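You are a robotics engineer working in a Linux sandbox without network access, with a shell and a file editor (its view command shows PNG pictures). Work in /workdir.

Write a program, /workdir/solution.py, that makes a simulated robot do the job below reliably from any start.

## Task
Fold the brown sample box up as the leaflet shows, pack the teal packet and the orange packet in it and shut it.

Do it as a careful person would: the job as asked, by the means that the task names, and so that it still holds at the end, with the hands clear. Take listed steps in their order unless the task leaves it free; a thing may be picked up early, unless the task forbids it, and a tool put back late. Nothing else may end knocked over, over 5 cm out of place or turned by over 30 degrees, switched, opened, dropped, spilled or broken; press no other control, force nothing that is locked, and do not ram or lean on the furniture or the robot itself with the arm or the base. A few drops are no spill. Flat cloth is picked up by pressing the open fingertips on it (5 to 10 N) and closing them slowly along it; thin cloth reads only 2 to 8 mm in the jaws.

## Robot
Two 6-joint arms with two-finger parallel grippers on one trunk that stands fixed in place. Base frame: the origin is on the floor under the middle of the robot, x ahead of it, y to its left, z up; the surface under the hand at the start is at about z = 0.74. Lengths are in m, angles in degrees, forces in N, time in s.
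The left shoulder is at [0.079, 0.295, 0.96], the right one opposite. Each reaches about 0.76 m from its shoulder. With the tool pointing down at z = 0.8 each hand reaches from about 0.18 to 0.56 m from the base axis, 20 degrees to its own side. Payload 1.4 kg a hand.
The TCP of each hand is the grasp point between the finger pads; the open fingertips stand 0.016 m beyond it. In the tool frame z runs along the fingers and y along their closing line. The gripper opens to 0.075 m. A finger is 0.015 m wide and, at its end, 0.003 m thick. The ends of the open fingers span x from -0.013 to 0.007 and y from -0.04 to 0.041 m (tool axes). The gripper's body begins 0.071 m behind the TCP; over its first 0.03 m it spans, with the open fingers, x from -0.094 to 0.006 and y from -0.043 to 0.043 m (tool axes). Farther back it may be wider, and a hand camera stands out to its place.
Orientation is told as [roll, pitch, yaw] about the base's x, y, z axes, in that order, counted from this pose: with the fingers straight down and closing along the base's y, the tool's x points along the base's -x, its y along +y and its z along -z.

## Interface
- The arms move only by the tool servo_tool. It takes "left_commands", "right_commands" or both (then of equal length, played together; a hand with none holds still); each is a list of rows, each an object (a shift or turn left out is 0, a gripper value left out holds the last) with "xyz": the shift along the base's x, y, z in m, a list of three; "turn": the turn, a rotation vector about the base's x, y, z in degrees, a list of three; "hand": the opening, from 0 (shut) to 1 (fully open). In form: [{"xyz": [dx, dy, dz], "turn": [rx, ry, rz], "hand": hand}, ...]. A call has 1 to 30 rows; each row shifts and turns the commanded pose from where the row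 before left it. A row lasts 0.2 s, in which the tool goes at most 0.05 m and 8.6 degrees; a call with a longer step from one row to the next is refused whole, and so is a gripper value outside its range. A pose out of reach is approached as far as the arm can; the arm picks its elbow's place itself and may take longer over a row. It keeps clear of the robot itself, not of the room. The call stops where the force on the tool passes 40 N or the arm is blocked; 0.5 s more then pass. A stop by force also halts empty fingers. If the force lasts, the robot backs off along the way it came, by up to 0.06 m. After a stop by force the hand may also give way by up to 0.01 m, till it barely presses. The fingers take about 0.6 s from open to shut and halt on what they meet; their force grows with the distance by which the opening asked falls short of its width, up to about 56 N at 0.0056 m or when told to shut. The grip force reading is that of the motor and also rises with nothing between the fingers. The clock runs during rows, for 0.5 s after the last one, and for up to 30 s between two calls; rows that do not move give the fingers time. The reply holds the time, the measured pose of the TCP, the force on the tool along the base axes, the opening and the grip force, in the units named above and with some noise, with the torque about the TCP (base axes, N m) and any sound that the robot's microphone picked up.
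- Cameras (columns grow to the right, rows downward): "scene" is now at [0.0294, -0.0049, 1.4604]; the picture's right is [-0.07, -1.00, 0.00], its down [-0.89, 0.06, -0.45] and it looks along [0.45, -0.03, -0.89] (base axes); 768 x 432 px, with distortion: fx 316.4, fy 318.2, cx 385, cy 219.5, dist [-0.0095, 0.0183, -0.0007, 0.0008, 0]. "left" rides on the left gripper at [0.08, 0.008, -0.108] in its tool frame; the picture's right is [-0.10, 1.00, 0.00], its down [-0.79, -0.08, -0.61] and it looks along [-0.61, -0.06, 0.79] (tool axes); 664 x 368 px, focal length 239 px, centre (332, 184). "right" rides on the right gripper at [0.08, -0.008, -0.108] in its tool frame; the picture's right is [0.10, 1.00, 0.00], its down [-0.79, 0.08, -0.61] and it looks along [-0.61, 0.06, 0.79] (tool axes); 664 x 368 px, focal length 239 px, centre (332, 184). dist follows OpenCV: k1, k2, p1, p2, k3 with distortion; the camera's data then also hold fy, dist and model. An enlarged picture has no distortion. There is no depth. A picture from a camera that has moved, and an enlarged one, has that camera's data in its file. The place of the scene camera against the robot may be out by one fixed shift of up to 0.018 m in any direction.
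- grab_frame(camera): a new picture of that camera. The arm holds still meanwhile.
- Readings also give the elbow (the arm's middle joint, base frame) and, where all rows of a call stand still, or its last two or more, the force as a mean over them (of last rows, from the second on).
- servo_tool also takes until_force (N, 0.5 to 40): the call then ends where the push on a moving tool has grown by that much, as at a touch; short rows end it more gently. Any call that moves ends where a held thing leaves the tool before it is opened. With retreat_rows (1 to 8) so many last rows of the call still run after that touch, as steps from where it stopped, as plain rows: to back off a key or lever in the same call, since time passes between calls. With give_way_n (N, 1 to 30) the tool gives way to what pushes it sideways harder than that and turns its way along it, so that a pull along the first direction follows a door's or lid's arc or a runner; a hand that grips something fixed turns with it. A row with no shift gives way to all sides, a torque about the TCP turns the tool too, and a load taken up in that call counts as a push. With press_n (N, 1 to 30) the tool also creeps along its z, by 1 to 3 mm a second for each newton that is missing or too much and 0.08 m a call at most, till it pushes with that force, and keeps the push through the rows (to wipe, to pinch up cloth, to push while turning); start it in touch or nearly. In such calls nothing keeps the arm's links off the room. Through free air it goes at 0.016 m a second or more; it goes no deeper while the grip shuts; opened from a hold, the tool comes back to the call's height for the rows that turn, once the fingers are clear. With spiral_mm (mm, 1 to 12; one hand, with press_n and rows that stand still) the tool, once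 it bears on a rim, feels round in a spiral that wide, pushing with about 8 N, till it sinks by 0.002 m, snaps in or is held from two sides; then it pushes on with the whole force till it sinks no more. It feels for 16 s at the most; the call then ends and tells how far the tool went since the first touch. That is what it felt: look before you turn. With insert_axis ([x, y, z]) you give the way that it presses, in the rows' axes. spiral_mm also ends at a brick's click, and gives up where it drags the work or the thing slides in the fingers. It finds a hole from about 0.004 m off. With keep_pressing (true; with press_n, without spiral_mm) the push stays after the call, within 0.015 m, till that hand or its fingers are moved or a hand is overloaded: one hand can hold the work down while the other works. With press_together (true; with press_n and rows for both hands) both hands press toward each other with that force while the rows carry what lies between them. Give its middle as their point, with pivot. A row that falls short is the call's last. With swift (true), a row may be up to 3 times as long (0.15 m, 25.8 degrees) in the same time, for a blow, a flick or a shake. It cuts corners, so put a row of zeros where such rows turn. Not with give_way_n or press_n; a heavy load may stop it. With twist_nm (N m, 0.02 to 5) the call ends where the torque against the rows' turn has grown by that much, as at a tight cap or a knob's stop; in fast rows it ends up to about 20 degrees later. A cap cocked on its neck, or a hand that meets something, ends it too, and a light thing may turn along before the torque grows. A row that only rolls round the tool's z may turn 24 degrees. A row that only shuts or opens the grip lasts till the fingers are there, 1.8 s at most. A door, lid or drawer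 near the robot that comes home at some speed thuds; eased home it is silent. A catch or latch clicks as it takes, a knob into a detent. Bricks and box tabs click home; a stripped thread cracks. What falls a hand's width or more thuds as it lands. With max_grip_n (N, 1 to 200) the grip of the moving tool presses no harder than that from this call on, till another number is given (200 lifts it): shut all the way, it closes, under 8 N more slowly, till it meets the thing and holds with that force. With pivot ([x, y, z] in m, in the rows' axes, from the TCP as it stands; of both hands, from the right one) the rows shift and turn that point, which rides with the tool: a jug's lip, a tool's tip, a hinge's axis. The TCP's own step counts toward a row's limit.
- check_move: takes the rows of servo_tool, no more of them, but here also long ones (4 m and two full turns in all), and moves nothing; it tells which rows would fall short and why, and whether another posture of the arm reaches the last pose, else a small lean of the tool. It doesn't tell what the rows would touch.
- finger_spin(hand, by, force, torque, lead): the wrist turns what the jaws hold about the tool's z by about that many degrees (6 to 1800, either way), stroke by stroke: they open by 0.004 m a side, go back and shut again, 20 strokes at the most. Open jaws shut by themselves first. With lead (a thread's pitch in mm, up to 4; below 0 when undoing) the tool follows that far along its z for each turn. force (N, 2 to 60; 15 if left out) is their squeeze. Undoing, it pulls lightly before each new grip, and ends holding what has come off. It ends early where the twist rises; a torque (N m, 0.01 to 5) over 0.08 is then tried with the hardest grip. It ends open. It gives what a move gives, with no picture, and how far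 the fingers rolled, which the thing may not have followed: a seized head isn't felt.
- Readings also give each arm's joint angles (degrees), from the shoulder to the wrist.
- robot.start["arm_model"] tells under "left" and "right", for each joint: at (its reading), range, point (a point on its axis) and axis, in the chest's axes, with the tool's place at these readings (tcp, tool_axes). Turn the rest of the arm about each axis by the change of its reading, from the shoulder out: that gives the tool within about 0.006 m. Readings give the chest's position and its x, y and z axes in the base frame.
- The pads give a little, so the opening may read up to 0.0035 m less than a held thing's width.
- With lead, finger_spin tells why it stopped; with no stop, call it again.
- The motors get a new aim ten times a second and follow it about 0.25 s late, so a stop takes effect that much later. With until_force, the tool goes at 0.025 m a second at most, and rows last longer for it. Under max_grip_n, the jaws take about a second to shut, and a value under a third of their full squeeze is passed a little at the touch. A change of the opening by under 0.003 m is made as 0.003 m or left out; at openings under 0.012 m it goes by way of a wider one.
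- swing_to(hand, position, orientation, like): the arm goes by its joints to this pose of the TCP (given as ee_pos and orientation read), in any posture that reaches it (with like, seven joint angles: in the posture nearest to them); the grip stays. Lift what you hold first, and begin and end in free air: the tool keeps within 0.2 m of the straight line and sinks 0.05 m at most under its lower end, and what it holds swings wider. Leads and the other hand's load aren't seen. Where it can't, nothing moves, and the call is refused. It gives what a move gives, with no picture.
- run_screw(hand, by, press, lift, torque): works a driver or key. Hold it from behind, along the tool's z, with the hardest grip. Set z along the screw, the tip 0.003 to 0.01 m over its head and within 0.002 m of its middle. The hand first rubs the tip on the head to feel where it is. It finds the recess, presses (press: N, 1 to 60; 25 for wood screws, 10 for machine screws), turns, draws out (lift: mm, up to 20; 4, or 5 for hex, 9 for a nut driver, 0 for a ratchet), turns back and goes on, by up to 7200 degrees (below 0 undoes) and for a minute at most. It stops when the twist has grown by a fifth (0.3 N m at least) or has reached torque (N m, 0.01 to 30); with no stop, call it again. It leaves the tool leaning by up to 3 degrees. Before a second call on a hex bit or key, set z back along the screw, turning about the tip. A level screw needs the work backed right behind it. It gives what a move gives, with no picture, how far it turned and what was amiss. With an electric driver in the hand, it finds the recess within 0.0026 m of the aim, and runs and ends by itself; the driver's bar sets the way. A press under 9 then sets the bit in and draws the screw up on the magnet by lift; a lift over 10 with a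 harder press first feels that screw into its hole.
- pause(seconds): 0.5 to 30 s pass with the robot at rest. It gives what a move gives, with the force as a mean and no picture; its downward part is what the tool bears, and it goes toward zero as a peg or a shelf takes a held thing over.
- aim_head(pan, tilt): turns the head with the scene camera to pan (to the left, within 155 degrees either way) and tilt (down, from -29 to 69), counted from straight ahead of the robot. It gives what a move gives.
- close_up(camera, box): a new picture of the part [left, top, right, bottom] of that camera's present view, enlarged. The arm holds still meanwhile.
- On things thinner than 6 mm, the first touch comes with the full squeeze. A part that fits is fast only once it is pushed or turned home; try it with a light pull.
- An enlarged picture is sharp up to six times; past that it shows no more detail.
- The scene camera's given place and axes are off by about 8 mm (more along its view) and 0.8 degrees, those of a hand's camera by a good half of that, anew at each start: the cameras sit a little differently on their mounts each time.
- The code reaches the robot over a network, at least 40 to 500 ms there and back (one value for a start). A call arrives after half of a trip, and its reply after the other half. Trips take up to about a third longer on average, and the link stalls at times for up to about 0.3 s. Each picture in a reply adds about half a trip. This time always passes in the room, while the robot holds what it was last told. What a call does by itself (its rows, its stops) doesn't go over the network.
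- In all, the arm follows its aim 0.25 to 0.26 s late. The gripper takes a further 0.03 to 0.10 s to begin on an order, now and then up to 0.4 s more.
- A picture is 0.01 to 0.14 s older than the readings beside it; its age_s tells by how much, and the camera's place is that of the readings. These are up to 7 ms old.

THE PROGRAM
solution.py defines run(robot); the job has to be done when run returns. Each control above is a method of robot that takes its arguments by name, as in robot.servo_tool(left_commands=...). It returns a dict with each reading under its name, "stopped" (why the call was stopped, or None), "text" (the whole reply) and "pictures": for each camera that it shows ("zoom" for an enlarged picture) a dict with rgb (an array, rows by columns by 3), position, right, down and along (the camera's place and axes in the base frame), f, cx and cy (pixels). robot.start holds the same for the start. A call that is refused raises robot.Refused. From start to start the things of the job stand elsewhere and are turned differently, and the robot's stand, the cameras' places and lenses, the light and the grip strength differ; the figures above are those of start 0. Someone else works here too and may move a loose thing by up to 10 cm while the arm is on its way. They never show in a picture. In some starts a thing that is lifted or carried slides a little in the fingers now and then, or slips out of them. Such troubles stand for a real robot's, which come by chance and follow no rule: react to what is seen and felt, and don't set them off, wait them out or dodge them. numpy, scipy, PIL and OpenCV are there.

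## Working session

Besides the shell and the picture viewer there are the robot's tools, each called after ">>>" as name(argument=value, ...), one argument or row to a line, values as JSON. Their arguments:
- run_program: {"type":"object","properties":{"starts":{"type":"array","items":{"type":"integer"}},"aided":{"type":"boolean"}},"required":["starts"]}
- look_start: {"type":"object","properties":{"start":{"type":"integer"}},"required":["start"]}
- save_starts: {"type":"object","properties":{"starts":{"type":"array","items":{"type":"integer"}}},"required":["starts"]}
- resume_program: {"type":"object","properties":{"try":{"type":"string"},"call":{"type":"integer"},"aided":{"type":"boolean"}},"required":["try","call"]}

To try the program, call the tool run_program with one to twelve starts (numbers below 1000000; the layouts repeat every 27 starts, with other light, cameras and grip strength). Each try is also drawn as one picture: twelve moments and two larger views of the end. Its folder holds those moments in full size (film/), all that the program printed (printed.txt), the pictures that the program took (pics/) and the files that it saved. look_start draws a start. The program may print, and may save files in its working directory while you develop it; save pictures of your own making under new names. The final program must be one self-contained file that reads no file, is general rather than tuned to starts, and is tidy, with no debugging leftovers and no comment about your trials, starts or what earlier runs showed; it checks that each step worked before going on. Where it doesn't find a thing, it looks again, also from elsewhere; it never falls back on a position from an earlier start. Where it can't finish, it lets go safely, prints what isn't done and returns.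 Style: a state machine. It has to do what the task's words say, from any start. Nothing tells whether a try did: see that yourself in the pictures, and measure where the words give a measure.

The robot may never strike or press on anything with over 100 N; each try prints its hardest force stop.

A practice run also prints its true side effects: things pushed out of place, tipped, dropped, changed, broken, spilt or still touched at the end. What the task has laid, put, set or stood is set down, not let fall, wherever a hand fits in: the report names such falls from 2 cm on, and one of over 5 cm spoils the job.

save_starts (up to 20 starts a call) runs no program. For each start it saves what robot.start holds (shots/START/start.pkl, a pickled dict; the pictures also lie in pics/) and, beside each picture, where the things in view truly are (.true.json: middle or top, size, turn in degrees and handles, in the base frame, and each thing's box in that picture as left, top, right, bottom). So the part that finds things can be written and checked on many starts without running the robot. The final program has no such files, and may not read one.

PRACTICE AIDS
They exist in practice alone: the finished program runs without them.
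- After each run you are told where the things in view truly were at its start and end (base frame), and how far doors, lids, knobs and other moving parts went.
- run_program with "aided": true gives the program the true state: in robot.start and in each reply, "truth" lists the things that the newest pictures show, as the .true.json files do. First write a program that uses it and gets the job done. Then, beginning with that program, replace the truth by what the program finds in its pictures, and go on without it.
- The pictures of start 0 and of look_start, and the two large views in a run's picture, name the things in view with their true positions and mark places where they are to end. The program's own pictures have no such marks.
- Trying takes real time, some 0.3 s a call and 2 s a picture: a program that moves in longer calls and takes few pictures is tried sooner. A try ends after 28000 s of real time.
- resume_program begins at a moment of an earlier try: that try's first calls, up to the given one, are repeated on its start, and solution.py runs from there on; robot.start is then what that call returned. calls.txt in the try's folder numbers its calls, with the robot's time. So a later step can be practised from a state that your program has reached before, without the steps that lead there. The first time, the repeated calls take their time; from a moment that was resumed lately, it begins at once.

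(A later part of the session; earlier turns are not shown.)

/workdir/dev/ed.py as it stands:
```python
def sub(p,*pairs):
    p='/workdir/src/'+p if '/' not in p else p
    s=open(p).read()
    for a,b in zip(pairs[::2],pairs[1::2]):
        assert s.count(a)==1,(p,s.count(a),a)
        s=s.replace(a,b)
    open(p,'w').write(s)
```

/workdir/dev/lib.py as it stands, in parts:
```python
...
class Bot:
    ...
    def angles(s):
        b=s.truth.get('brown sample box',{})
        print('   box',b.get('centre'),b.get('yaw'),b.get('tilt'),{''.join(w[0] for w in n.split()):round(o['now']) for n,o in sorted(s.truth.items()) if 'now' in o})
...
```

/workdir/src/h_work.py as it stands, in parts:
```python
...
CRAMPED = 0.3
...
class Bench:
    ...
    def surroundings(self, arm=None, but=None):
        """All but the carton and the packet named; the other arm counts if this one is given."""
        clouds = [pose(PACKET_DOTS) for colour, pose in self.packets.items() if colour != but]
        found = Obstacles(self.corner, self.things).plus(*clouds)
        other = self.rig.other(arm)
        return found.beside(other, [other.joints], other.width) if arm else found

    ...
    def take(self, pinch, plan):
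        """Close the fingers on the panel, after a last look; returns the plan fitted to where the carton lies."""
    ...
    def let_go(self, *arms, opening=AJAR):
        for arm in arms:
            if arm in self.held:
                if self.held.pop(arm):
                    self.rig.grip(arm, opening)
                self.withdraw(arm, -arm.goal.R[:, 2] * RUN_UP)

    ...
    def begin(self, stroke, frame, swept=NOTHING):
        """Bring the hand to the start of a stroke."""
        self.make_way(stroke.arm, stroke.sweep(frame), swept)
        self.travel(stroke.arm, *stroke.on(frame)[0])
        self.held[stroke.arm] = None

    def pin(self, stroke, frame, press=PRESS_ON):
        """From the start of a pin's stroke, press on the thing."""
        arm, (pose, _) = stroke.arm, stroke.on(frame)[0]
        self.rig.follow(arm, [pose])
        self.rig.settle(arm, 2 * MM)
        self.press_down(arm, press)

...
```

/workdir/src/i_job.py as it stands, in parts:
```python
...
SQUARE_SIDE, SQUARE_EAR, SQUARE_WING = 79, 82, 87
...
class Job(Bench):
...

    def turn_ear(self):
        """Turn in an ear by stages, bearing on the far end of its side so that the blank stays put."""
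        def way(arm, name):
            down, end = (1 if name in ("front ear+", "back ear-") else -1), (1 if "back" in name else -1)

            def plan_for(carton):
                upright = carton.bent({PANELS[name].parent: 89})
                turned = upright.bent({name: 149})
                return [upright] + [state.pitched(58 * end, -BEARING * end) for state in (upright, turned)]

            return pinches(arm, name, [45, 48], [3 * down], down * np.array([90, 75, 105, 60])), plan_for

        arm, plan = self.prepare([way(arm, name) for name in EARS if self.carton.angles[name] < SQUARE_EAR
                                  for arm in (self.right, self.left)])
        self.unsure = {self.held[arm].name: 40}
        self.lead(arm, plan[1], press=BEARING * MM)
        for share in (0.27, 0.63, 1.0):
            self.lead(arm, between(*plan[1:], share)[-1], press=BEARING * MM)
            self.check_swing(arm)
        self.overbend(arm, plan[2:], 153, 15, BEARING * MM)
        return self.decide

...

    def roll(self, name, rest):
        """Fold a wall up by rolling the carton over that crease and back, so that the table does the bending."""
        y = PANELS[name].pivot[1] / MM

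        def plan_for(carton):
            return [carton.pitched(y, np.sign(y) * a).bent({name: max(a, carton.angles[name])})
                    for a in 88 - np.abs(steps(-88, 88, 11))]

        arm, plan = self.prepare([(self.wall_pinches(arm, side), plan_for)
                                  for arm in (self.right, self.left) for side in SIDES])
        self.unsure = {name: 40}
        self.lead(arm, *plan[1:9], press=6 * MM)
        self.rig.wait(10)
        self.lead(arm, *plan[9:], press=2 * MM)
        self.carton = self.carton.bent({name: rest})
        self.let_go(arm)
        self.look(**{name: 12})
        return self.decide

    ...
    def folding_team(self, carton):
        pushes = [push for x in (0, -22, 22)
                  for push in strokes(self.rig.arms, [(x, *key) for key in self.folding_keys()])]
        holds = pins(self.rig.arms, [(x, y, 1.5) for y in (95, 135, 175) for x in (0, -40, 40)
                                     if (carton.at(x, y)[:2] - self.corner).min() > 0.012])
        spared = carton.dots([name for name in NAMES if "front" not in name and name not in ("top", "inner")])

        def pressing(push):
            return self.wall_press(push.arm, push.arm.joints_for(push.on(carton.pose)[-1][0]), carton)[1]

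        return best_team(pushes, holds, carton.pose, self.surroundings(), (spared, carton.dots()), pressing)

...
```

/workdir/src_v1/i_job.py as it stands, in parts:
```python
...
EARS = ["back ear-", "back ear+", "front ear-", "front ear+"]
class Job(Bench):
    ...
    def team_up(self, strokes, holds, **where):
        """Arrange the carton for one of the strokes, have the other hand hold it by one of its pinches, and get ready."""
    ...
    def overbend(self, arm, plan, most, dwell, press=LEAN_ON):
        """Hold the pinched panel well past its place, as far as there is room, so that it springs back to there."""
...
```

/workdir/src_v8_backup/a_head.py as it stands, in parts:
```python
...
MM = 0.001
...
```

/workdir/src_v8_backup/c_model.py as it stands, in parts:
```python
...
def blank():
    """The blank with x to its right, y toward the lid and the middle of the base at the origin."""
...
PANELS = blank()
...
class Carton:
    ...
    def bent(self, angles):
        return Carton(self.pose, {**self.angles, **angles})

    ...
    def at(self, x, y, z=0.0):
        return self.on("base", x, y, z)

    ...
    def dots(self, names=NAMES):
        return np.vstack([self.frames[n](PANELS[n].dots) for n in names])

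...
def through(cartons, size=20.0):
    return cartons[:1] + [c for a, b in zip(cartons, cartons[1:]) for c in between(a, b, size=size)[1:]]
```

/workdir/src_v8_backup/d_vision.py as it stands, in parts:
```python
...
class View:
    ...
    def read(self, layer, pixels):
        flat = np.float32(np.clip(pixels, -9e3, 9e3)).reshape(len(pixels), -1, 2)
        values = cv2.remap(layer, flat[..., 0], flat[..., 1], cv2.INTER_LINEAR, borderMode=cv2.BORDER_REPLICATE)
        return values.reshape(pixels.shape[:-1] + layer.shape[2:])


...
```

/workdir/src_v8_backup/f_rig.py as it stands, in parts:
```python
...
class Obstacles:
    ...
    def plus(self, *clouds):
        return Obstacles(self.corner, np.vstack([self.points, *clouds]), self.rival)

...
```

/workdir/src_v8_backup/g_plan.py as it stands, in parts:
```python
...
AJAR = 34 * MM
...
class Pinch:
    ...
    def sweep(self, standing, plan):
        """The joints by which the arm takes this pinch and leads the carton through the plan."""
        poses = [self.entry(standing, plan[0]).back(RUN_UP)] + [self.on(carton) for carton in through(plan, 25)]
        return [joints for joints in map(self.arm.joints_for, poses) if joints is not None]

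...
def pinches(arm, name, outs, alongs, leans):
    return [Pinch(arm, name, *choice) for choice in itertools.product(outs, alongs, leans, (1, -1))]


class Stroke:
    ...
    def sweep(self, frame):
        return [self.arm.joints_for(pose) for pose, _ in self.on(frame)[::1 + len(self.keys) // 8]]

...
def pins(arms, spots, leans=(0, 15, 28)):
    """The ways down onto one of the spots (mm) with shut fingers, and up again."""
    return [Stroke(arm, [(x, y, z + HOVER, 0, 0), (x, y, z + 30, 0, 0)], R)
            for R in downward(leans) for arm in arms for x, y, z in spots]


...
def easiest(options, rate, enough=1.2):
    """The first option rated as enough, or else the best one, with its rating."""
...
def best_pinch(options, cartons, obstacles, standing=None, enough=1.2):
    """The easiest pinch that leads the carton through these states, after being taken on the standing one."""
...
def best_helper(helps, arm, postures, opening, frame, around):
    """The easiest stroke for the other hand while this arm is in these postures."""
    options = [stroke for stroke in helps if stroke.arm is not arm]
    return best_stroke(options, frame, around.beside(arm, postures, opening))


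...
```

```bash
cd /workdir && cat src/g_plan.py
```

```text
# ---------------------------------------------------------------- choosing grips

PINCHED = 3 * MM
AJAR = 34 * MM
RUN_UP = 0.045
HOVER = 12
FEASIBLE = 0.15


class Pinch:
    """The fingers on both faces of a panel, with their tips out (mm) from its crease and along it from its middle.

    They point at the crease but for the lean (degrees); flip tells which way round the hand is.
    """

    def __init__(self, arm, name, out, along, lean, flip):
        panel = PANELS[name]
        self.arm, self.name = arm, name
        pointing = panel.axis * math.sin(math.radians(lean)) - panel.outward * math.cos(math.radians(lean))
        self.local = tips_at(panel.pivot + (panel.outward * out + panel.axis * along) * MM, axes(pointing, flip * UP))

    def on(self, carton):
        return carton.frames[self.name] @ self.local

    def entry(self, standing, first):
        """The pose for the first carton, shifted so that the panel, as it stands, lies midway between the fingers."""
        pose = self.on(first)
        return pose + pose.R[:, 1] * (pose.R[:, 1] @ (self.on(standing).p - pose.p))

    def sweep(self, standing, plan):
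        """The joints by which the arm takes this pinch and leads the carton through the plan."""
        poses = [self.entry(standing, plan[0]).back(RUN_UP)] + [self.on(carton) for carton in through(plan, 25)]
        return [joints for joints in map(self.arm.joints_for, poses) if joints is not None]

    def clear_of(self, carton):
        """The points of the carton that these fingers must not touch."""
        flat = [n for n in carried_by(self.name) if n == self.name or abs(carton.angles[n]) < 12]
        return carton.dots([n for n in NAMES if n not in flat])


def pinches(arm, name, outs, alongs, leans):
    return [Pinch(arm, name, *choice) for choice in itertools.product(outs, alongs, leans, (1, -1))]


class Stroke:
    """A way for the fingertips over a thing.

    Each key holds their x, y and z (mm) in its frame, their tilt about its x (degrees) and their opening (mm).
    """

    def __init__(self, arm, keys, R):
        self.arm, self.keys, self.R = arm, keys, R

    def on(self, frame):
        return [(frame @ tips_at(np.array([x, y, z]) * MM, turn(ACROSS, tilt) @ self.R), opening * MM)
                for x, y, z, tilt, opening in self.keys]

    def sweep(self, frame):
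        return [self.arm.joints_for(pose) for pose, _ in self.on(frame)[::1 + len(self.keys) // 8]]

    def rate(self, frame, obstacles, floor=0.0):
        return ease(self.arm, [(pose, opening, obstacles) for pose, opening in self.on(frame)], floor)


class Press(Stroke):
    """A stroke that ends in a hard push straight down, for which the arm has to be stiff."""

    def rate(self, frame, obstacles, floor=0.0):
        score = super().rate(frame, obstacles, floor)
        if score > floor:
            score = min(score, (9 - self.arm.yielding(self.sweep(frame)[-1])[1] / MM) / 4)
        return score


def strokes(arms, keys, leans=(0, -15, 15, -30, 30)):
    """The stroke with the fingers closing along the thing's y: by each hand, either way round, leaning sideways."""
    return [Stroke(arm, keys, turn(ALONG, lean) @ axes(-UP, flip * ALONG))
            for lean in leans for arm in arms for flip in (1, -1)]


def downward(leans):
    """Tool axes all round that lean so many degrees from straight down."""
    return [turn(toward(way), lean) @ axes(-UP, toward(spin))
            for lean in leans for way in range(0, 360 if lean else 1, 45) for spin in range(0, 360, 45)]


def pins(arms, spots, leans=(0, 15, 28)):
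    """The ways down onto one of the spots (mm) with shut fingers, and up again."""
    return [Stroke(arm, [(x, y, z + HOVER, 0, 0), (x, y, z + 30, 0, 0)], R)
            for R in downward(leans) for arm in arms for x, y, z in spots]


def ease(arm, stages, floor=-9.0):
    """How safely (1 or more is ample, 0 is at a limit) the arm passes stages of pose, opening and obstacles.

    The rating is given up once it falls under the floor.
    """
    score, path = 2.0, []
    for pose, _, _ in stages:
        path.append(arm.joints_for(pose))
        score = min(score, spare(path[-1]) / 8)
        if score <= floor:
            return score
    for joints, (_, opening, obstacles) in zip(path, stages):
        fingers, body = obstacles.gaps(arm, joints, opening)
        score = min(score, (fingers - HALF) / 0.004, (body - HALF) / 0.012, arm.trust(joints))
        if score <= floor:
            break
    return score


def easiest(options, rate, enough=1.2):
    """The first option rated as enough, or else the best one, with its rating."""
    best, top = None, -1.0
    for option in options:
        score = rate(option, top)
        if score > top:
            best, top = option, score
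            if top >= enough:
                break
    return best, top


def feasible(rated, purpose):
    """The option, provided that its rating will do."""
    option, score = rated
    if score < FEASIBLE:
        raise Trouble(f"there is no way to {purpose}")
    return option


def best_pinch(options, cartons, obstacles, standing=None, enough=1.2):
    """The easiest pinch that leads the carton through these states, after being taken on the standing one."""
    cartons = through(cartons, 9)
    checked = [*cartons[-1:0:-3], cartons[0]]
    during = [obstacles.plus(options[0].clear_of(carton)) for carton in checked]
    before = standing and obstacles.plus(standing.dots())
    released = cartons[-1].bent({options[0].name: min(cartons[-1].angles[options[0].name], 100)})

    def rate(pinch, floor):
        score = min(2.0, 0.5 + spare(pinch.arm.joints_for(pinch.on(released).back(RUN_UP))) / 8)
        for carton in checked + cartons:
            score = min(score, spare(pinch.arm.joints_for(pinch.on(carton))) / 8)
            if score <= floor:
                return score
        stages = [(pinch.on(carton), PINCHED, rest) for carton, rest in zip(checked, during)]
        if standing:
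            entry = pinch.entry(standing, cartons[0])
            stages += [(entry.back(way), AJAR, before) for way in (0, RUN_UP / 2, RUN_UP)]
        return min(score, ease(pinch.arm, stages, floor))

    return easiest(options, rate, enough)


def best_stroke(options, frame, obstacles, enough=1.2):
    return easiest(options, lambda stroke, floor: stroke.rate(frame, obstacles, floor), enough)


def best_helper(helps, arm, postures, opening, frame, around):
    """The easiest stroke for the other hand while this arm is in these postures."""
    options = [stroke for stroke in helps if stroke.arm is not arm]
    return best_stroke(options, frame, around.beside(arm, postures, opening))


def best_team(leads, helps, frame, around, spared=(NOTHING, NOTHING), also=lambda lead: 2.0):
    """The easiest two strokes for the two hands at once, each clear of its own points, and their rating."""
    helpers = {}

    def rate(stroke, floor):
        score = stroke.rate(frame, around.plus(spared[0]), floor)
        if score > max(floor, 0.0):
            helpers[stroke], room = best_helper(helps, stroke.arm, stroke.sweep(frame), stroke.keys[0][4] * MM,
                                                frame, around.plus(spared[1]))
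            score = min(score, room)
        return min(score, also(stroke)) if score > max(floor, 0.0) else score

    lead, score = easiest(leads, rate, 0.9)
    return (lead, helpers.get(lead)), score
```

```bash
cd /workdir && cat dev/lib.py | head -60; echo ------; cat dev/dry.py | head -80; echo -----; cat dev/ed.py; sed -n 120,160p dev/harness.py; nproc
```

```text
import numpy as np, cv2, pickle, json
from scipy.spatial.transform import Rotation as Rot
np.set_printoptions(precision=4,suppress=True,linewidth=200)
R0=np.diag([-1.,1,-1])
def rpy(r,p,y): return Rot.from_euler('xyz',[r,p,y],degrees=True).as_matrix()@R0
def to_rpy(R): return Rot.from_matrix(R@R0).as_euler('xyz',degrees=True)
def rot(axis,deg):
    a=np.array(axis,float); return Rot.from_rotvec(a/np.linalg.norm(a)*np.radians(deg)).as_matrix()
def unit(v):
    v=np.array(v,float); return v/np.linalg.norm(v)
def frame(z,x=None,y=None):
    z=unit(z)
    if x is not None:
        x=unit(np.array(x,float)-z*(z@np.array(x,float))); y=np.cross(z,x)
    else:
        y=unit(np.array(y,float)-z*(z@np.array(y,float))); x=np.cross(y,z)
    return np.column_stack([x,y,z])
LO=np.array([-148,-88,2,-88,-88,-118.]);HI=np.array([173,118,175,88,88,118.])
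def ik(hand,p,R):
    """joint angles (azimuth, shoulder, elbow, wrist pitch, wrist side, roll); None when too far"""
    W=np.array(p)+R@np.array([-.044,0,-.16625])-np.array([.06,.3 if hand=='left' else -.3,.96])
    az=np.arctan2(W[1],W[0]); e=np.array([np.cos(az),np.sin(az),0]); n=np.array([-e[1],e[0],0])
    z=R[:,2]; side=np.arcsin(np.clip(z@n,-1,1)); a3=np.arctan2(z[2],z@e)
    if a3>np.pi/2: a3-=2*np.pi
    r=W@e-.02-.074*np.cos(a3); h=W[2]-.074*np.sin(a3)
    d=np.hypot(r,h); L1,L2=.264,.25225
    if d>L1+L2: return None
    a1=np.arctan2(h,r)+np.arccos(np.clip((L1*L1+d*d-L2*L2)/(2*L1*d),-1,1))
    a2=np.arctan2(h-L1*np.sin(a1),r-L1*np.cos(a1))
    q2=90-np.degrees(a1); q4=103.755-q2-np.degrees(a2); q5=90-q2-q4-np.degrees(a3)
    x0=e*np.sin(a3)-np.array([0,0,1.])*np.cos(a3); y0=np.cross(z,x0)
    roll=np.degrees(np.arctan2(R[:,0]@y0,R[:,0]@x0))
    return np.array([np.degrees(az),q2,q4,q5,np.degrees(side),roll])
def margin(hand,p,R):
    q=ik(hand,p,R)
    if q is None: return -99
    return min((q-LO).min(),(HI-q).min(),q[2]-14)
class Bot:
    def __init__(s,robot,cmd=None):
        s.robot=robot; s.r=robot.start
        s.cmd={h:s.pose(h) for h in('left','right')}
        s.truth={}
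        s.note(robot.start)
    def note(s,r):
        if 'left_ee_pos' in r: s.r=r
        for o in r.get('truth',[]): s.truth[o['name'].replace('brown sample box ','')]=o
        return r
    def pose(s,h): return np.array(s.r[h+'_ee_pos']),rpy(*s.r[h+'_orientation'])
    def rows(s,h,path,v,w):
        p,R=s.cmd[h]; out=[]
        for wp in path:
            p1,R1=np.array(wp[0],float),(R if wp[1] is None else wp[1]); g=wp[2] if len(wp)>2 else None
            rv=Rot.from_matrix(R1@R.T).as_rotvec(degrees=True)
            n=max(1,int(np.ceil(max(np.linalg.norm(p1-p)/v,np.linalg.norm(rv)/w))))
            for k in range(n):
                row={'xyz':((p1-p)/n).tolist(),'turn':(rv/n).tolist()}
                if g is not None: row['hand']=g
                out.append(row)
            p,R=p1,R1
        s.cmd[h]=(p,R); return out
------
"""dry.py LAYOUTS: planning only, perfect robot"""
exec(open('/workdir/dev/off.py').read())
import signal,os
def drive(rig,paths,pace=1,openings=None):
    for arm,path in paths.items():
        arm.wanted=arm.joints=path[-1];arm.pose=arm.goal
        if openings and arm in openings and openings[arm]!=arm.opening: arm.opening=arm.width=openings[arm]
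    rig.robot.n+=1
Rig.bear_down=lambda *a:None;Rig.drive=drive;Rig.settle=lambda *a:None;Rig.wait=lambda *a:None;Rig.insist=lambda s,arm,pose,*a,**k:s.follow(arm,pose)
def grip(rig,arm,o,**k):
    arm.opening=arm.width=o;h=JOB[0].held.get(arm);h=h if isinstance(h,Pinch) else None
    if o==0 and k: arm.width=.0085 if h and h.name=='front' else .048 if k['max_grip_n']<20 else .002;rig.clicks+=2*bool(h and h.name=='front')
Rig.grip=grip;Rig.squeeze=lambda s,arm,o,f:grip(s,arm,o,max_grip_n=f)
rng=np.random.default_rng(1)
def look(job,**k):
    c=job.carton
    if c.tilt<1 and not job.held: job.carton=Carton.lying(*(c.pose.p[:2]+rng.normal(0,.003,2)),c.yaw+rng.normal(0,1.2),c.angles)
Job.look=look
def locate(s,c):
    if c not in s.packets: s.packed[c]=np.array([s.free_half(c)*.028,0,0])
Job.locate=locate
Rig.view=lambda *a:None
_lead=Job.lead
def lead(s,arm,*c,**k):
    n=s.held[arm].name
    if n in SIDES and c[-1].angles[n]>120: LOG.append(f'{n[-1]}{s.held[arm].choice}{c[-1].angles[n]:.0f}'.replace(' ',''))
    _lead(s,arm,*c,**k)
Job.lead=lead
def find_packet(v,colour,*a): return JOB[0].packets.get(colour)
_slide=Job.slide
def slide(s,arms,frame,spots,shift,*a,**k):
    r=_slide(s,arms,frame,spots,shift,*a,**k)
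    for c,p in s.packets.items():
        if p is frame: s.packets[c]=p+.8*shift;LOG.append('DRAG')
    return r
Job.slide=slide
LOG=[]
def say(*a):
    if a[0]=='carry to': LOG.append(f'>({a[1][0]*100:.0f},{a[1][1]*100:.0f},{a[2]})')
    elif a[0]=='pinch': LOG.append(a[1][0].upper())
def T(): return ''
AB=dict(first_side='s1',second_side='s2',square_side='sq',turn_ear='ear',raise_front='fr',lock_front='lock',raise_back='bk',raise_wing='w',square_wing='W',bend_flap='fl',bend_lid='lid')
def dry(k):
    job=pickle.load(open(f'/workdir/dev/stock/{k}.pkl','rb')) if str(k).isdigit() else pickle.load(open(sorted(glob.glob(f'/workdir/runs/{k}/ck_*pack.pkl'))[0],'rb'))[0];JOB[0]=job;LOG.clear();job.rig.robot=types.SimpleNamespace(n=0,truth={},last=st0)
    for k_,v in Job(types.SimpleNamespace(start=st0)).__dict__.items(): job.__dict__.setdefault(k_,v)
    for a in job.rig.arms: a.holds=False;a.mishaps=[]
    t0=time.time();n=0;st=job.decide
    try:
        while n<45:
            st=job.decide() if st==job.decide else st;n+=1;job.tries[st and st.__name__]+=1
            if st==job.finish or st.__name__==os.environ.get('STOP'): break
            LOG.append(' '+AB.get(st.__name__,st.__name__)+':');t=time.time();st=st()
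            if time.time()-t>25: LOG.append(f'[{time.time()-t:.0f}s]')
        else: LOG.append(' LOOP')
    except Trouble as e:
        LOG.append(f' FAIL {e} {[f.name for f in traceback.extract_tb(sys.exc_info()[2])][1:]} {tell(job.carton)}');pickle.dump(job,open(f'/tmp/dry_{k}.pkl','wb'))
    print(k,np.round(job.corner,2),''.join(LOG),f'| {time.time()-t0:.0f}s carries {sum(l[0]==">" for l in LOG)}',flush=True)
if __name__=='__main__':
    for k in sys.argv[1:]: dry(k)
-----
def sub(p,*pairs):
    p='/workdir/src/'+p if '/' not in p else p
    s=open(p).read()
    for a,b in zip(pairs[::2],pairs[1::2]):
        assert s.count(a)==1,(p,s.count(a),a)
        s=s.replace(a,b)
    open(p,'w').write(s)
        while state:
            name=state.__name__
            def spied():
                try: return state()
                except (Trouble,ValueError) as e:
                    print(f'TROUBLE [{job.rig.robot.n}] {name}:',str(e)[:150],[f.name for f in traceback.extract_tb(sys.exc_info()[2])][2:],loud=True);hands(job);raise
            spied.__name__=name
            state=job.step(spied)
            if name!='decide': trail.append(name)
            if state!=job.decide: save(job,state.__name__ if state else 'end')
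            troubles+=state==job.recover
            if state and state.__name__==STOP or troubles>MAXT: break
    except Exception:
        e=sys.exc_info();print('CRASH',repr(e[1])[:200],[f'{f.name}:{f.lineno}' for f in traceback.extract_tb(e[2])][1:],loud=True);hands(job)
    t=job.rig.robot.truth
    if t and job.carton and all(c+' packet' in t for c in COLOURS): print('TRUE',[t[TN[n]]['now'] for n in('front','top','inner','back','lid','flap')],[(job.carton.pose.inverse()(t[c+' packet']['centre'])/MM).round().tolist() for c in COLOURS],loud=True)
    print('END',job.rig.robot.n,f'real={time.time()-T0:.0f}',' '.join(f'{k}x{n}' if n>1 else k for k,n in[(k,len(list(g))) for k,g in itertools.groupby(trail)]),'|',job.carton and (tell(job.carton),'gape',round(job.carton.gape,1)),loud=True)
_settle=Rig.settle
def settle(rig,arm,within=1.0*MM):
    HIST.clear();_settle(rig,arm,within);d,a=arm.pose.apart(arm.goal)
    if d>within+2.5*MM or len(HIST)>5:
        print(f'   ?? settle {arm.name} left {d*1e3:.1f}mm {a:.1f}deg',(arm.joints-arm.wanted).round(1),'elbow',arm.wanted[2].round())
        for h in HIST: print('      hist',*h)
HIST=[]
_ll=Arm.learn_lag
def learn_lag(arm,free):
    HIST.append((round(arm.pose.apart(arm.goal)[0]*1e3,1),'err',(arm.joints-arm.wanted).round(1)[1:4],'lag',(arm.solve(arm.aim,True)-arm.joints).round(1)[1:4],'way',arm.way.round(1)[1:4]));_ll(arm,free)
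Arm.learn_lag=learn_lag
Rig.settle=settle

def local(job,c): 
    t=job.rig.robot.truth
    if not t: return ''
    o=t[c+' packet'];k=true_carton(job.rig.robot,job.carton)
    return f"{c} at {(k.pose.inverse()(o['centre'])/MM).round()} yaw {wrap(2*(o['yaw']-k.yaw))/2:.0f} tilt {o['tilt']}"
after(Job,'lift',lambda s,r,c,arm,g:say('lifted',arm.name,arm.width,s.rig.robot.last[arm.name+'_grip_force']))
after(Job,'set_down',lambda s,r,c,put:say('set down',local(s,c),'seen',s.packed.get(c),'grip',[i for i,R in enumerate(PACKET_GRIPS) if R is put.R]))
2
```

```bash
cd /workdir && cat src/f_rig.py | sed -n 1,215p; grep -n "class Obstacles" -A75 src/b_arm.py
```

```text
# ---------------------------------------------------------------- keeping clear

TRUNK = np.array([[x, y, z] for x in (-0.1, 0.145) for y in (-0.36, 0.36) for z in (0.86, 0.9)])
TRUNK_FRONT = 0.165
ROOMY = 0.02
ELBOW_ROOM = 0.012
NOTHING = np.zeros((0, 3))


class Obstacles:
    """The table, the robot's trunk, a cloud of points on the things and one on the other arm."""

    def __init__(self, corner, points=NOTHING, rival=NOTHING):
        self.corner, self.points, self.rival = corner, points, rival

    def plus(self, *clouds):
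        return Obstacles(self.corner, np.vstack([self.points, *clouds]), self.rival)

    def beside(self, arm, postures, opening):
        """With that arm in each of these postures."""
        bodies = [body for joints in postures for body in arm.bodies(joints, opening)]
        return Obstacles(self.corner, self.points, np.vstack([self.rival, *bodies]))

    def above_table(self, points):
        return np.max([points[:, 2] - TABLE, self.corner[0] - points[:, 0], self.corner[1] - points[:, 1]], axis=0)

    def gaps(self, arm, joints, opening, filled=False):
        """How far the fingers, and the rest of the arm, keep clear."""
        pose, links = arm.pose_of(joints), arm.links(joints)
        skin = hand_skin(pose, opening)
        fixed = np.minimum(self.above_table(skin), skin[:, 0] - TRUNK_FRONT)
        count = 2 * len(FINGER_SKIN)
        beyond = np.minimum(self.above_table(links), (links - TRUNK[-1])[:, ::2].max(1)) - LINK_RADII
        found = [(fixed[:count].min(), min(fixed[count:].min(), beyond.min()))]
        for points, room in ((self.points, 0.0), (self.rival, ELBOW_ROOM)):
            fingers, body = hand_gaps(pose, opening, points, filled)
            found.append((fingers - room, min(body, (cdist(points, links) - LINK_RADII).min(initial=1.0)) - room))
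        return np.min(found, axis=0)

    def gap(self, arm, joints, opening):
        return min(self.gaps(arm, joints, opening, filled=True))


def route(arm, goal, obstacles, opening):
    """A path of joints from where the arm is to the goal that keeps clear of the obstacles."""
    ends = [(arm.pose_of(q), obstacles.gap(arm, q, opening)) for q in (arm.wanted, goal)]
    rng = np.random.default_rng(0)

    def clear(joints, care):
        pose = arm.pose_of(joints)
        near_ends = [gap - 2 * MM + care * 0.15 * max(0.0, pose.apart(end)[0] - 0.01) for end, gap in ends]
        return obstacles.gap(arm, joints, opening) > min(care * ROOMY, *near_ends)

    def above(pose, joints, daring):
        lifted = arm.joints_for(pose.back(rng.uniform(0, 0.08)) + UP * rng.uniform(0, 0.14)
                                + rng.normal(0, 0.08 * daring, 3))
        if spare(lifted) < 2:
            lifted = joints - [0, rng.uniform(4, 25), 0, 0, 0, 0]
        return bounded(lifted + rng.normal(0, 8 * daring, 6))

    found = []
    for attempt in range(1500):
        stations = [arm.wanted, goal]
        if attempt:
            stations[1:1] = [above(pose, q, min(1.0, attempt / 200)) for (pose, _), q in zip(ends, stations)]
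        if attempt > 30 and attempt % 2:
            stations.insert(2, bounded((stations[1] + stations[2]) / 2 + rng.normal([0, -20, 0, 0, 0, 0], 15)))
        path = np.vstack([steps(a, b, 1.5)[1:] for a, b in zip(stations, stations[1:])])
        if all(clear(q, np.interp(attempt, [400, 1200], [1.0, 0.4])) for q in rng.permutation(path)):
            found.append(path)
        if found and (not attempt or attempt > 400 or len(found) == 3):
            break
    if not found:
        raise Trouble(f"no free way for the {arm.name} arm")
    return min(found, key=len)


# ---------------------------------------------------------------- driving the robot

STILL = {"xyz": [0, 0, 0], "turn": [0, 0, 0]}
GREATEST_LEAD = 0.11
SHORT_ROW = re.compile(r"(left|right) hand out of reach.*?row (\d+).*?short by ([\d.]+) m and ([\d.]+) degrees")


class Rig:
    """The robot with its two arms and three cameras, in true coordinates."""

    def __init__(self, robot):
        self.robot = robot
        self.left, self.right = self.arms = Arm("left", robot.start), Arm("right", robot.start)
        self.head_mount = Pose()
        self.greys = {}
        self.clicks = 0

    def other(self, arm):
        return self.left if arm is self.right else self.right

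    def call(self, name, **arguments):
        try:
            reply = getattr(self.robot, name)(**arguments)
        except self.robot.Refused as refusal:
            raise Trouble(f"{name} was refused: {refusal}") from None
        if "left_ee_pos" in reply:
            for arm in self.arms:
                arm.take(reply)
        self.clicks += sum(line.count("click") for line in reply["text"].splitlines() if line.startswith("heard"))
        return reply

    def play(self, rows, **options):
        """Run each arm's rows together."""
        patience = 10
        while any(rows.values()):
            count = min(30, max(map(len, rows.values())))
            reply = self.call("servo_tool", **options,
                              **{arm.name + "_commands": (own + [STILL] * count)[:count] for arm, own in rows.items()})
            if reply["stopped"]:
                rows = self.after_stop(rows, reply["stopped"], patience)
            elif "out of reach" in reply["text"]:
                rows = self.after_shortfall(rows, reply["text"], patience)
            else:
                rows = {arm: own[count:] for arm, own in rows.items()}
                continue
            patience -= 1

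    def after_stop(self, rows, why, patience):
        """The rows that go on, if all that happened is that card which was only being pushed left the fingers."""
        left = re.search(r"row (\d+) \((\w+) hand\): the held thing left", why)
        if left and patience and not getattr(self, left[2]).holds:
            return {arm: arm.rows_back(rows.get(arm, [])[int(left[1]) - 1:]) for arm in self.arms}
        for arm in self.arms:
            if arm in rows:
                arm.forget_aim()
            else:
                self.call("servo_tool", **{arm.name + "_commands": arm.rows_back([])})
        raise Trouble(f"a move was cut short ({why})")

    def after_shortfall(self, rows, text, patience):
        """The rows that go on, if a row was only just out of reach."""
        shorts = SHORT_ROW.findall(text)
        done = min((int(row) for _, row, _, _ in shorts), default=30)
        rows, slight = {arm: own[done:] for arm, own in rows.items()}, bool(shorts and patience)
        for name, _, distance, angle in shorts:
            arm = getattr(self, name)
            arm.fall_short(rows.get(arm, []), float(distance), float(angle))
            slight &= float(distance) < 0.012 and float(angle) < 6
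        if slight:
            return rows
        for arm, rest in rows.items():
            arm.aim, arm.wanted = arm.aim_before(rest), arm.joints
        raise Shortfall("a move led out of reach")

    def drive(self, paths, pace=1.0, openings=None):
        """Lead each arm along its path of joints, all ending together; pace 1 is about 0.15 m a second."""
        paths = {arm: np.vstack([arm.wanted, path]) for arm, path in paths.items()}
        lengths = {}
        for arm, path in paths.items():
            poses = [arm.pose_of(q) for q in path]
            strides = np.array([a.apart(b) for a, b in zip(poses, poses[1:])]) / [0.03, 6.0]
            strides = np.maximum(strides.max(1), np.abs(np.diff(path, axis=0)).max(1) / 7)
            lengths[arm] = np.cumsum([0, *(strides + 1e-6)])
        count = math.ceil(max(length[-1] for length in lengths.values()) / pace)
        rows = {}
        for arm, path in paths.items():
            marks = np.linspace(0, lengths[arm][-1], count + 1)[1:]
            stations = np.column_stack([np.interp(marks, lengths[arm], joint) for joint in path.T])
            rows[arm] = [row for q in stations for row in arm.rows_to(q)]
            if openings and openings.get(arm, arm.opening) != arm.opening:
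                widths = steps(arm.opening, openings[arm], 6 * MM)
                for row, width in zip(np.linspace(0, len(rows[arm]) - 1, len(widths)).astype(int), widths):
                    rows[arm][row]["hand"] = width / WIDE
                arm.opening = openings[arm]
        self.play(rows)

    def follow(self, arm, poses, pace=0.5):
        """Lead the tool in straight lines through the poses."""
        self.drive({arm: arm.path_through(poses)}, pace)

    def together(self, keys, pace=0.25):
        """Lead each tool straight to its pose and opening."""
        self.drive({arm: arm.path_through([pose]) for arm, (pose, _) in keys.items()}, pace,
                   {arm: opening for arm, (_, opening) in keys.items()})

    def settle(self, arm, within=1.0 * MM):
        """Take out what the arm, in free air, has fallen short of its goal."""
        before = np.inf
        for tolerance in [within] * 4 + [within + 2 * MM] * 4:
            distance, angle = arm.pose.apart(arm.goal)
            miss = max(distance, angle / 700)
            if miss < tolerance:
                break
            arm.learn_lag(free=miss < 0.8 * before)
            before = miss
            self.play({arm: arm.rows_to(arm.wanted)})

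    def insist(self, arm, poses, ways=np.eye(3), most=0.03, within=2.5 * MM, lead=np.zeros(3)):
        """Get through the poses against what resists in these directions; returns the lead that the aim then has."""
        ways = np.array(ways)
        for pose in poses:
            for _ in range(4):
                self.drive({arm: arm.path_through([pose + lead], most + 0.015)}, 0.3)
                short, before = ways @ (pose.p - arm.pose.p) @ ways, lead
                lead = capped(lead + capped(1.2 * short, 0.012), most)
                if np.linalg.norm(short) < within or np.linalg.norm(lead - before) < 2 * MM:
                    break
        return before

    def bear_down(self, arm, force):
        """Press straight down with fingertips that touch, aiming each joint ahead by what it gives under that force."""
        turns, give = arm.yielding(arm.joints)
        with suppress(Shortfall):
            self.drive({arm: [bounded(arm.joints - min(force, GREATEST_LEAD / give) * turns)]}, 0.15)

    def grip(self, arm, opening, **options):
```

```bash
cd /workdir && cp src_v8/*.py src/ && cat dev/off.py && ls dev/stock | tr '\n' ' ' && (time STOP=raise_front python3 dev/dry.py $(seq 0 13) > /tmp/dry_a8.txt 2>&1 & STOP=raise_front python3 dev/dry.py $(seq 14 26) > /tmp/dry_b8.txt 2>&1; wait) 2>&1 | tail -3; cat /tmp/dry_a8.txt /tmp/dry_b8.txt | cut -c1-260
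```

```text
"""offline: whole program + harness, with checkpoints"""
import glob,pickle,sys,json,time
for f in sorted(glob.glob('/workdir/src/*.py')): exec(compile(open(f).read(),f,'exec'))
MAXT=3;RESUME=GOTO=STOP=None
exec(compile(open('/workdir/dev/harness.py').read(),'harness','exec'))
st0=pickle.load(open('/workdir/shots/0/start.pkl','rb'));L,Rt=Arm('left',st0),Arm('right',st0)
def ck(f): return pickle.load(open(glob.glob('/workdir/runs/'+f+'*')[0],'rb'))[0]
def obs(f): return pickle.load(open(glob.glob('/workdir/runs/'+f+'*')[0],'rb'))
def draw(carton,view,col=(0,255,0),im=None,k=1):
    if im is None: im=cv2.resize(view.rgb[...,::-1].copy(),None,fx=k,fy=k)
    o=Outline(carton,view)
    for p,n,t,a,b,fr in zip(o.pixels,o.normal,o.tangent,o.inner,o.outer,o.free):
        for d in {a,b}:
            q=(p+n*d+.5)*k-.5
            cv2.line(im,tuple(np.int32((q-t*1.5)*16)),tuple(np.int32((q+t*1.5)*16)),col if fr else (255,255,0),1,cv2.LINE_AA,4)
    return im
def mont(ims,cols,f='/workdir/pics/m.png',size=None):
    size=size or ims[0].shape[1::-1]
    ims=[cv2.resize(i,size,interpolation=cv2.INTER_AREA) for i in ims];ims+=[np.zeros_like(ims[0])]*(-len(ims)%cols)
    cv2.imwrite(f,np.vstack([np.hstack(ims[k:k+cols]) for k in range(0,len(ims),cols)]))
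def posed(arm,pose,w=PINCHED):
    a=Arm(arm.name,st0);a.joints=a.wanted=a.joints_for(pose);a.pose=pose;a.width=a.opening=w;return a
def bodies(arm,pose,w=PINCHED): return np.vstack(arm.bodies(arm.joints_for(pose),w))
def fmt(r): return '   --    ' if r[0] is None else f'{r[1]:5.2f} '+str(r[0].choice).replace(' ','')
def cyl(x,y,r=.028,h=.055): return np.array([[x+r*np.cos(a),y+r*np.sin(a),TABLE+z] for a in np.arange(0,6.28,.5) for z in(.01,.03,h)])
def fix(views):
    for v in views:
        v.play=np.zeros((6,6))
        if v.arm:
            a=v.arm;a.__dict__.setdefault('drift',np.zeros(6));a.joints=v.joints;a.pose=a.pose_of(a.joints);v.play=a.play_of(v.position)
    return views
0.pkl 1.pkl 10.pkl 11.pkl 12.pkl 13.pkl 14.pkl 15.pkl 16.pkl 17.pkl 18.pkl 19.pkl 2.pkl 20.pkl 21.pkl 22.pkl 23.pkl 24.pkl 25.pkl 26.pkl 3.pkl 4.pkl 5.pkl 6.pkl 7.pkl 8.pkl 9.pkl real	2m2.608s
user	2m1.551s
sys	0m0.122s
0 [ 0.21 -0.18]  s1: s1:R s2:RL sq:L-(33,0,30,-1)152 sq:>(42,-10,-105)RR+(33,0,-30,1)143 ear:R ear:R ear:>(42,-10,-120)RR ear:>(42,-10,-165)RR | 7s carries 3
1 [ 0.16 -0.23]  s1: s1:R s2:RL sq:R+(33,0,-10,1)152 sq:R-(33,0,20,-1)143 ear:L ear:L ear:>(38,-11,-105)RR ear:>(42,-11,-135)RR | 9s carries 2
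2 [ 0.31 -0.33]  s1: s1:R s2:>(42,-21,-100)RRL sq:R-(33,0,30,-1)152 sq:R+(33,0,-10,1)143 ear:>(42,-21,-120)RR ear:R ear:>(42,-21,-135)RR ear:>(42,-21,-180)RR | 8s carries 4
3 [ 0.26 -0.28]  s1: s1:R s2:RL sq:>(42,-20,-105)LR+(28,0,-20,1)152 sq:R-(33,0,40,-1)143 ear:R ear:>(42,-20,-120)RR ear:>(42,-20,-135)RR ear:>(42,-16,-165)RR | 8s carries 4
4 [ 0.21 -0.28]  s1: s1:R turn_round: sq:>(38,-8,150)RR-(28,0,-10,1)152 turn_round:>(44,-14,175)R>(41,-21,-100)R s1:R sq:R+(33,0,-10,1)143 ear:>(42,-20,-120)RR ear:R ear:>(42,-20,-135)RR ear:>(42,-16,-165)RR | 8s carries 6
5 [ 0.26 -0.28]  s1: s1:R s2:RL sq:>(42,-20,-105)LR+(28,0,-20,1)152 sq:R-(33,0,40,-1)143 ear:R ear:>(42,-20,-120)RR ear:>(42,-20,-135)RR ear:>(42,-16,-165)RR | 8s carries 4
6 [ 0.26 -0.18]  s1: s1:R s2:>(42,-6,-80)RRL sq:R+(33,0,-20,1)148 sq:R-(33,0,40,-1)143 ear:L ear:>(42,-6,-105)RR ear:R ear:>(42,-6,-120)RR | 8s carries 3
7 [ 0.26 -0.28]  s1: s1:R s2:>(42,-16,-90)RRL sq:R+(33,0,-10,1)152 sq:R-(28,0,30,-1)143 ear:>(42,-16,-120)RR ear:R ear:R ear:>(42,-16,-165)RR | 9s carries 3
8 [ 0.16 -0.18]  s1: s1:R s2:RL sq:R+(33,0,-20,1)152 sq:>(38,-6,-105)RL-(28,0,30,-1)143 ear:R ear:>(38,-2,-75)RL ear:>(42,-6,-135)RR ear:R | 13s carries 3
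9 [ 0.21 -0.23]  s1: s1:R s2:>(38,-11,-80)RRL sq:R-(33,0,30,-1)152 sq:R+(33,0,-10,1)143 ear:L ear:>(38,-11,-105)RR ear:>(42,-11,-120)RR ear:R | 10s carries 3
10 [ 0.21 -0.23]  s1: s1:R s2:>(38,-11,-110)RRL sq:>(42,-15,-105)LR+(33,0,-30,1)152 sq:>(42,-15,-120)RL-(33,0,40,-1)143 ear:R ear:R ear:R ear:>(42,-15,-165)RR | 9s carries 4
11 [ 0.31 -0.28]  s1: s1:R s2:>(42,-16,-90)RRL sq:R+(33,0,-10,1)152 sq:R-(33,0,30,-1)143 ear:>(42,-16,-120)RR ear:R ear:>(42,-16,-135)RR ear:>(42,-16,-165)RR | 10s carries 4
12 [ 0.31 -0.13]  s1: s1:R s2:>(42,-1,-110)RRL sq:L-(33,0,20,-1)152 sq:>(42,-5,-90)RR+(28,0,-30,1)143 ear:L ear:>(42,-5,-105)RR ear:R ear:>(42,-5,-120)RR | 8s carries 4
13 [ 0.21 -0.18]  s1: s1:R s2:RL sq:>(42,-6,-120)LL-(33,0,30,-1)152 sq:>(42,-10,-105)RR+(33,0,-30,1)143 ear:R ear:R ear:>(42,-10,-120)RR ear:>(42,-10,-165)RR | 8s carries 4
14 [ 0.26 -0.28]  s1: s1:R s2:RL sq:>(42,-16,-90)LR+(33,0,-10,1)152 sq:R-(28,0,30,-1)143 ear:>(42,-16,-120)RR ear:R ear:>(42,-16,-135)RR ear:>(42,-16,-165)RR | 9s carries 4
15 [ 0.21 -0.28]  s1: s1:R s2:>(42,-16,-90)RRL sq:R-(33,0,30,-1)152 sq:R+(33,0,-10,1)143 ear:>(42,-16,-120)RR ear:R ear:R ear:>(42,-20,165)RR | 9s carries 3
16 [ 0.26 -0.28]  s1: s1:R s2:RL sq:R+(33,0,-20,1)152 sq:R-(33,0,40,-1)143 ear:>(38,-12,-105)RR ear:>(42,-12,-120)RR ear:>(46,-12,-120)RR ear:>(46,-12,-180)RR | 9s carries 4
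17 [ 0.21 -0.28]  s1: s1:R s2:>(42,-16,-110)RRL sq:>(42,-16,-90)LR+(33,0,-10,1)152 sq:R-(28,0,30,-1)143 ear:>(42,-16,-120)RR ear:R ear:R ear:>(42,-16,-165)RR | 8s carries 4
18 [ 0.31 -0.28]  s1: s1:R s2:RL sq:>(42,-20,-105)LR+(33,0,-20,1)152 sq:R-(28,0,30,-1)143 ear:R ear:>(42,-20,-120)RR ear:>(42,-20,-135)RR ear:>(38,-16,-165)RR | 8s carries 4
19 [ 0.16 -0.23]  s1: s1:R s2:RL sq:>(38,-11,-75)LR+(33,0,-10,1)152 sq:R-(28,0,20,-1)143 ear:L ear:>(38,-11,-105)RR ear:>(38,-11,-135)RR ear:>(42,-11,-135)RR | 10s carries 4
20 [ 0.31 -0.28]  s1: s1:R s2:RL sq:>(42,-16,-90)LR-(33,0,30,-1)152 sq:R+(33,0,-10,1)143 ear:>(42,-12,-105)RR ear:R ear:>(42,-12,-135)RR ear:>(42,-16,-165)RR | 10s carries 4
21 [ 0.26 -0.18]  s1: s1:R s2:RL sq:>(42,-6,-120)LL-(33,0,30,-1)152 sq:>(42,-10,-105)RR+(33,0,-30,1)143 ear:R ear:R ear:R ear:>(42,-10,-165)RR | 8s carries 3
22 [ 0.21 -0.18]  s1: s1:R s2:RL sq:>(42,-10,-90)LR+(33,0,-30,1)152 sq:R-(33,0,40,-1)143 ear:>(42,-10,-105)RR ear:R ear:>(42,-10,-120)RR ear:>(42,-10,-165)RR | 7s carries 4
23 [ 0.16 -0.23]  s1: s1:R turn_round: sq:>(38,-7,150)RR-(28,0,-10,1)152 turn_round:>(44,-9,175)R>(41,-16,-100)R s1:R sq:>(38,-15,-75)RR+(33,0,-30,1)143 ear:L ear:>(38,-15,-105)RR ear:>(42,-15,-135)RR ear:>(42,-15,-165)RR | 10s carries 7
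24 [ 0.16 -0.13]  s1: s1:R s2:RL sq:>(38,-5,-75)LR+(33,0,-20,1)152 sq:>(38,-5,-105)RL-(28,0,30,-1)143 ear:R ear:>(38,-5,-75)RL ear:>(42,-5,-135)RR ear:R | 10s carries 4
25 [ 0.16 -0.13]  s1: s1:R s2:RL sq:L-(33,0,30,-1)150 sq:>(38,-5,-90)RR+(28,0,-30,1)143 ear:R ear:L ear:>(42,-5,-120)RR ear:R | 9s carries 2
26 [ 0.21 -0.18]  s1:R turn_round: sq:>(38,-6,150)RR-(33,0,-20,1)152 turn_round:>(44,-4,175)R>(41,-11,-100)L s1:R sq:R+(33,0,-30,1)143 ear:R ear:>(42,-10,-120)RR ear:R ear:>(42,-10,-165)RR | 8s carries 5
```

```bash
cd /workdir && python3 - <<'EOF'
import sys;sys.path.insert(0,'dev')
from ed import sub
s=open('src/i_job.py').read()
a=s.index('    def turn_ear(self):');b=s.index('    def roll(self, name, rest):')
new='''    def holds(self, carton, ys):
        """The ways to pin the blank on those of its parts, so far (mm) along it, that lie on the table."""
        return pins(self.rig.arms, [(x, y, 1.5) for y in ys for x in (0, -40, 40)
                                    if (carton.at(x, y)[:2] - self.corner).min() > 0.012])

    def ear_team(self, carton):
        """The easiest pinch on an ear that is still out, its plan and the other hand's way to pin the blank."""
        around, teams = self.surroundings(), {}

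        def rate(way, floor):
            name, arm = way
            down = 1 if name in ("front ear+", "back ear-") else -1
            plan = [carton.bent({PANELS[name].parent: 89, name: angle}) for angle in (carton.angles[name], 149)]
            options = pinches(arm, name, [45, 48], [3 * down], down * np.array([90, 75, 105, 60]))
            pinch, score = best_pinch(options, plan, around, carton, 0.9)
            if score > max(floor, 0.0):
                holds = self.holds(carton, (-140, -90, 200) if "back" in name else (135, 185, 90))
                swept = around.plus(*(state.dots() for state in through(plan, 50)))
                hold, room = best_helper(holds, arm, pinch.sweep(carton, plan), AJAR, carton.pose, swept)
                teams[way], score = (pinch, plan, hold), min(score, room, max(CRAMPED, self.room(plan[1:])))
            return score

        names = [name for name in EARS if carton.angles[name] < SQUARE_EAR]
        way, score = easiest(itertools.product(names, (self.right, self.left)), rate, 0.9)
        return teams.get(way), score

    def turn_ear(self):
        """Turn in an ear while the other hand pins the blank, which would else swing round with it."""
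        pinch, plan, hold = self.team_up(self.ear_team)
        self.begin(hold, self.carton.pose)
        self.pin(hold, self.carton.pose)
        self.overbend(pinch.arm, self.take(pinch, plan), 153, 15, 3 * MM)
        self.let_go(hold.arm)
        return self.decide

'''
s=s[:a]+new+s[b:]
open('src/i_job.py','w').write(s)
sub('i_job.py','''        holds = pins(self.rig.arms, [(x, y, 1.5) for y in (95, 135, 175) for x in (0, -40, 40)
                                     if (carton.at(x, y)[:2] - self.corner).min() > 0.012])
''','''        holds = self.holds(carton, (95, 135, 175))
''')
EOF
cat >> dev/dry.py <<'EOF'
EOF
sed -i 's/^def T(): return/_pin=Job.pin\ndef pin(s,st,fr,*a):\n    LOG.append(f"p{st.keys[0][:2]}".replace(" ",""));_pin(s,st,fr,*a)\nJob.pin=pin\ndef T(): return/' dev/dry.py
(time STOP=raise_front python3 dev/dry.py $(seq 0 13) > /tmp/dry_a9.txt 2>&1 & STOP=raise_front python3 dev/dry.py $(seq 14 26) > /tmp/dry_b9.txt 2>&1; wait) 2>&1 | tail -3; cat /tmp/dry_a9.txt /tmp/dry_b9.txt | sed 's/ s1:.* sq:[^ ]* ear/ ear/' | cut -c1-260
```

```text
Still running in the background as job /tmp/bash_jobs.1000/55001e71590f (pid 21725).
```

```bash
cat /tmp/dry_a9.txt /tmp/dry_b9.txt | sed 's/ s1:.* sq:[^ ]* ear/ ear/' | cut -c1-260
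```

```text
0 [ 0.21 -0.18]  ear:p(-40,-140)R ear:>(42,-10,-165)Rp(-40,-140)R[28s] ear:>(42,-6,165)Rp(-40,90)L ear:>(38,-10,-75)Lp(40,135)L[25s] | 76s carries 4
1 [ 0.16 -0.23]  ear:p(40,-140)L ear:>(38,-11,-120)Rp(-40,-140)R ear:>(38,-11,150)Rp(40,135)L[32s] ear:>(38,-3,165)Rp(40,185)L | 58s carries 4
2 [ 0.31 -0.33]  ear:>(42,-21,-120)Rp(-40,-140)R ear:>(42,-21,-180)Rp(-40,-140)R ear:>(38,-17,150)Rp(-40,135)L ear: FAIL there is no way to bring both hands to the carton ['turn_ear', 'team_up', 'feasible'] (378,-163) yaw 147.2 s+=89 fe+=86 be+=86 s-=89 be-=86
3 [ 0.26 -0.28]  ear:>(42,-16,-120)Rp(-40,-140)R ear:>(42,-16,-165)Rp(-40,-140)R ear:>(38,-12,150)Rp(0,135)L[26s] ear:>(42,-16,-75)LRp(40,185)L | 67s carries 5
4 [ 0.21 -0.28]  ear:>(42,-20,-120)Rp(0,-140)R ear:>(42,-20,-180)Rp(-40,-140)R ear:>(38,-8,150)Rp(40,185)L ear:>(42,-16,-75)LRp(40,185)L | 53s carries 7
5 [ 0.26 -0.28]  ear:>(42,-16,-120)Rp(-40,-140)R ear:>(42,-16,-165)Rp(-40,-140)R ear:>(46,-12,150)Rp(40,185)L[27s] ear:>(42,-16,-75)LRp(40,185)L | 69s carries 4
6 [ 0.26 -0.18]  ear:p(40,-140)L ear:>(42,-6,-105)Rp(-40,-140)R ear:>(42,-6,165)Lp(-40,90)L[47s] ear:>(38,-2,165)Rp(0,135)L | 69s carries 4
7 [ 0.26 -0.28]  ear:>(42,-12,-105)Rp(-40,-140)R ear:>(42,-20,-180)Rp(-40,-140)R[27s] ear:>(46,0,165)Rp(40,185)L ear: FAIL there is no way to bring both hands to the carton ['turn_ear', 'team_up', 'feasible'] (461,2) yaw 165.2 s+=89 fe+=86 be+=86 s-=89 be-=86 
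14 [ 0.26 -0.28]  ear:>(42,-16,-120)Rp(-40,-140)R ear:>(42,-16,-165)Rp(-40,-140)R ear:>(38,-8,150)Rp(0,185)L ear:>(42,0,165)Rp(40,185)L | 54s carries 5
15 [ 0.21 -0.28]  ear:>(42,-12,-105)Rp(-40,-140)R ear:>(42,-20,-180)Rp(-40,-140)R ear:>(42,-16,-75)Rp(40,135)L ear:>(42,-16,150)RRp(40,135)L | 68s carries 5
16 [ 0.26 -0.28]  ear:>(42,-12,-105)Rp(-40,-140)R ear:>(42,-12,-165)Rp(-40,-140)R[26s] ear:>(46,-12,150)Rp(40,185)L[26s] ear:>(42,-16,-75)LRp(40,185)L | 80s carries 4
17 [ 0.21 -0.28]  ear:>(42,-20,-120)Rp(-40,-140)R ear:>(42,-20,-180)Rp(0,-140)R ear:>(38,-8,150)Rp(40,185)L ear:>(42,-16,-75)LRp(40,185)L | 59s carries 6
18 [ 0.31 -0.28]  ear:>(42,-20,-120)Rp(-40,-140)R ear:>(42,-20,-180)Rp(-40,-140)R ear:>(42,-16,-75)Rp(40,90)L ear:>(42,-16,150)RRp(-40,90)L | 52s carries 5
19 [ 0.16 -0.23]  ear:>(38,-11,-120)Rp(-40,-140)R ear:>(38,-11,-165)Rp(-40,-140)R ear:>(38,-11,150)Rp(40,135)L ear:>(38,-3,165)Rp(-40,185)L | 63s carries 6
20 [ 0.31 -0.28]  ear:>(42,-16,-120)Rp(-40,-140)R ear:>(42,-16,-165)Rp(-40,-140)R ear:>(46,-12,150)Rp(40,185)L ear:>(42,-16,-75)LRp(40,185)L | 59s carries 5
21 [ 0.26 -0.18]  ear:p(-40,-140)R ear:>(42,-10,-165)Rp(-40,-140)R[37s] ear:>(42,-6,165)Rp(-40,90)L ear:>(38,-10,-75)LRp(40,135)L[30s] | 86s carries 4
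```

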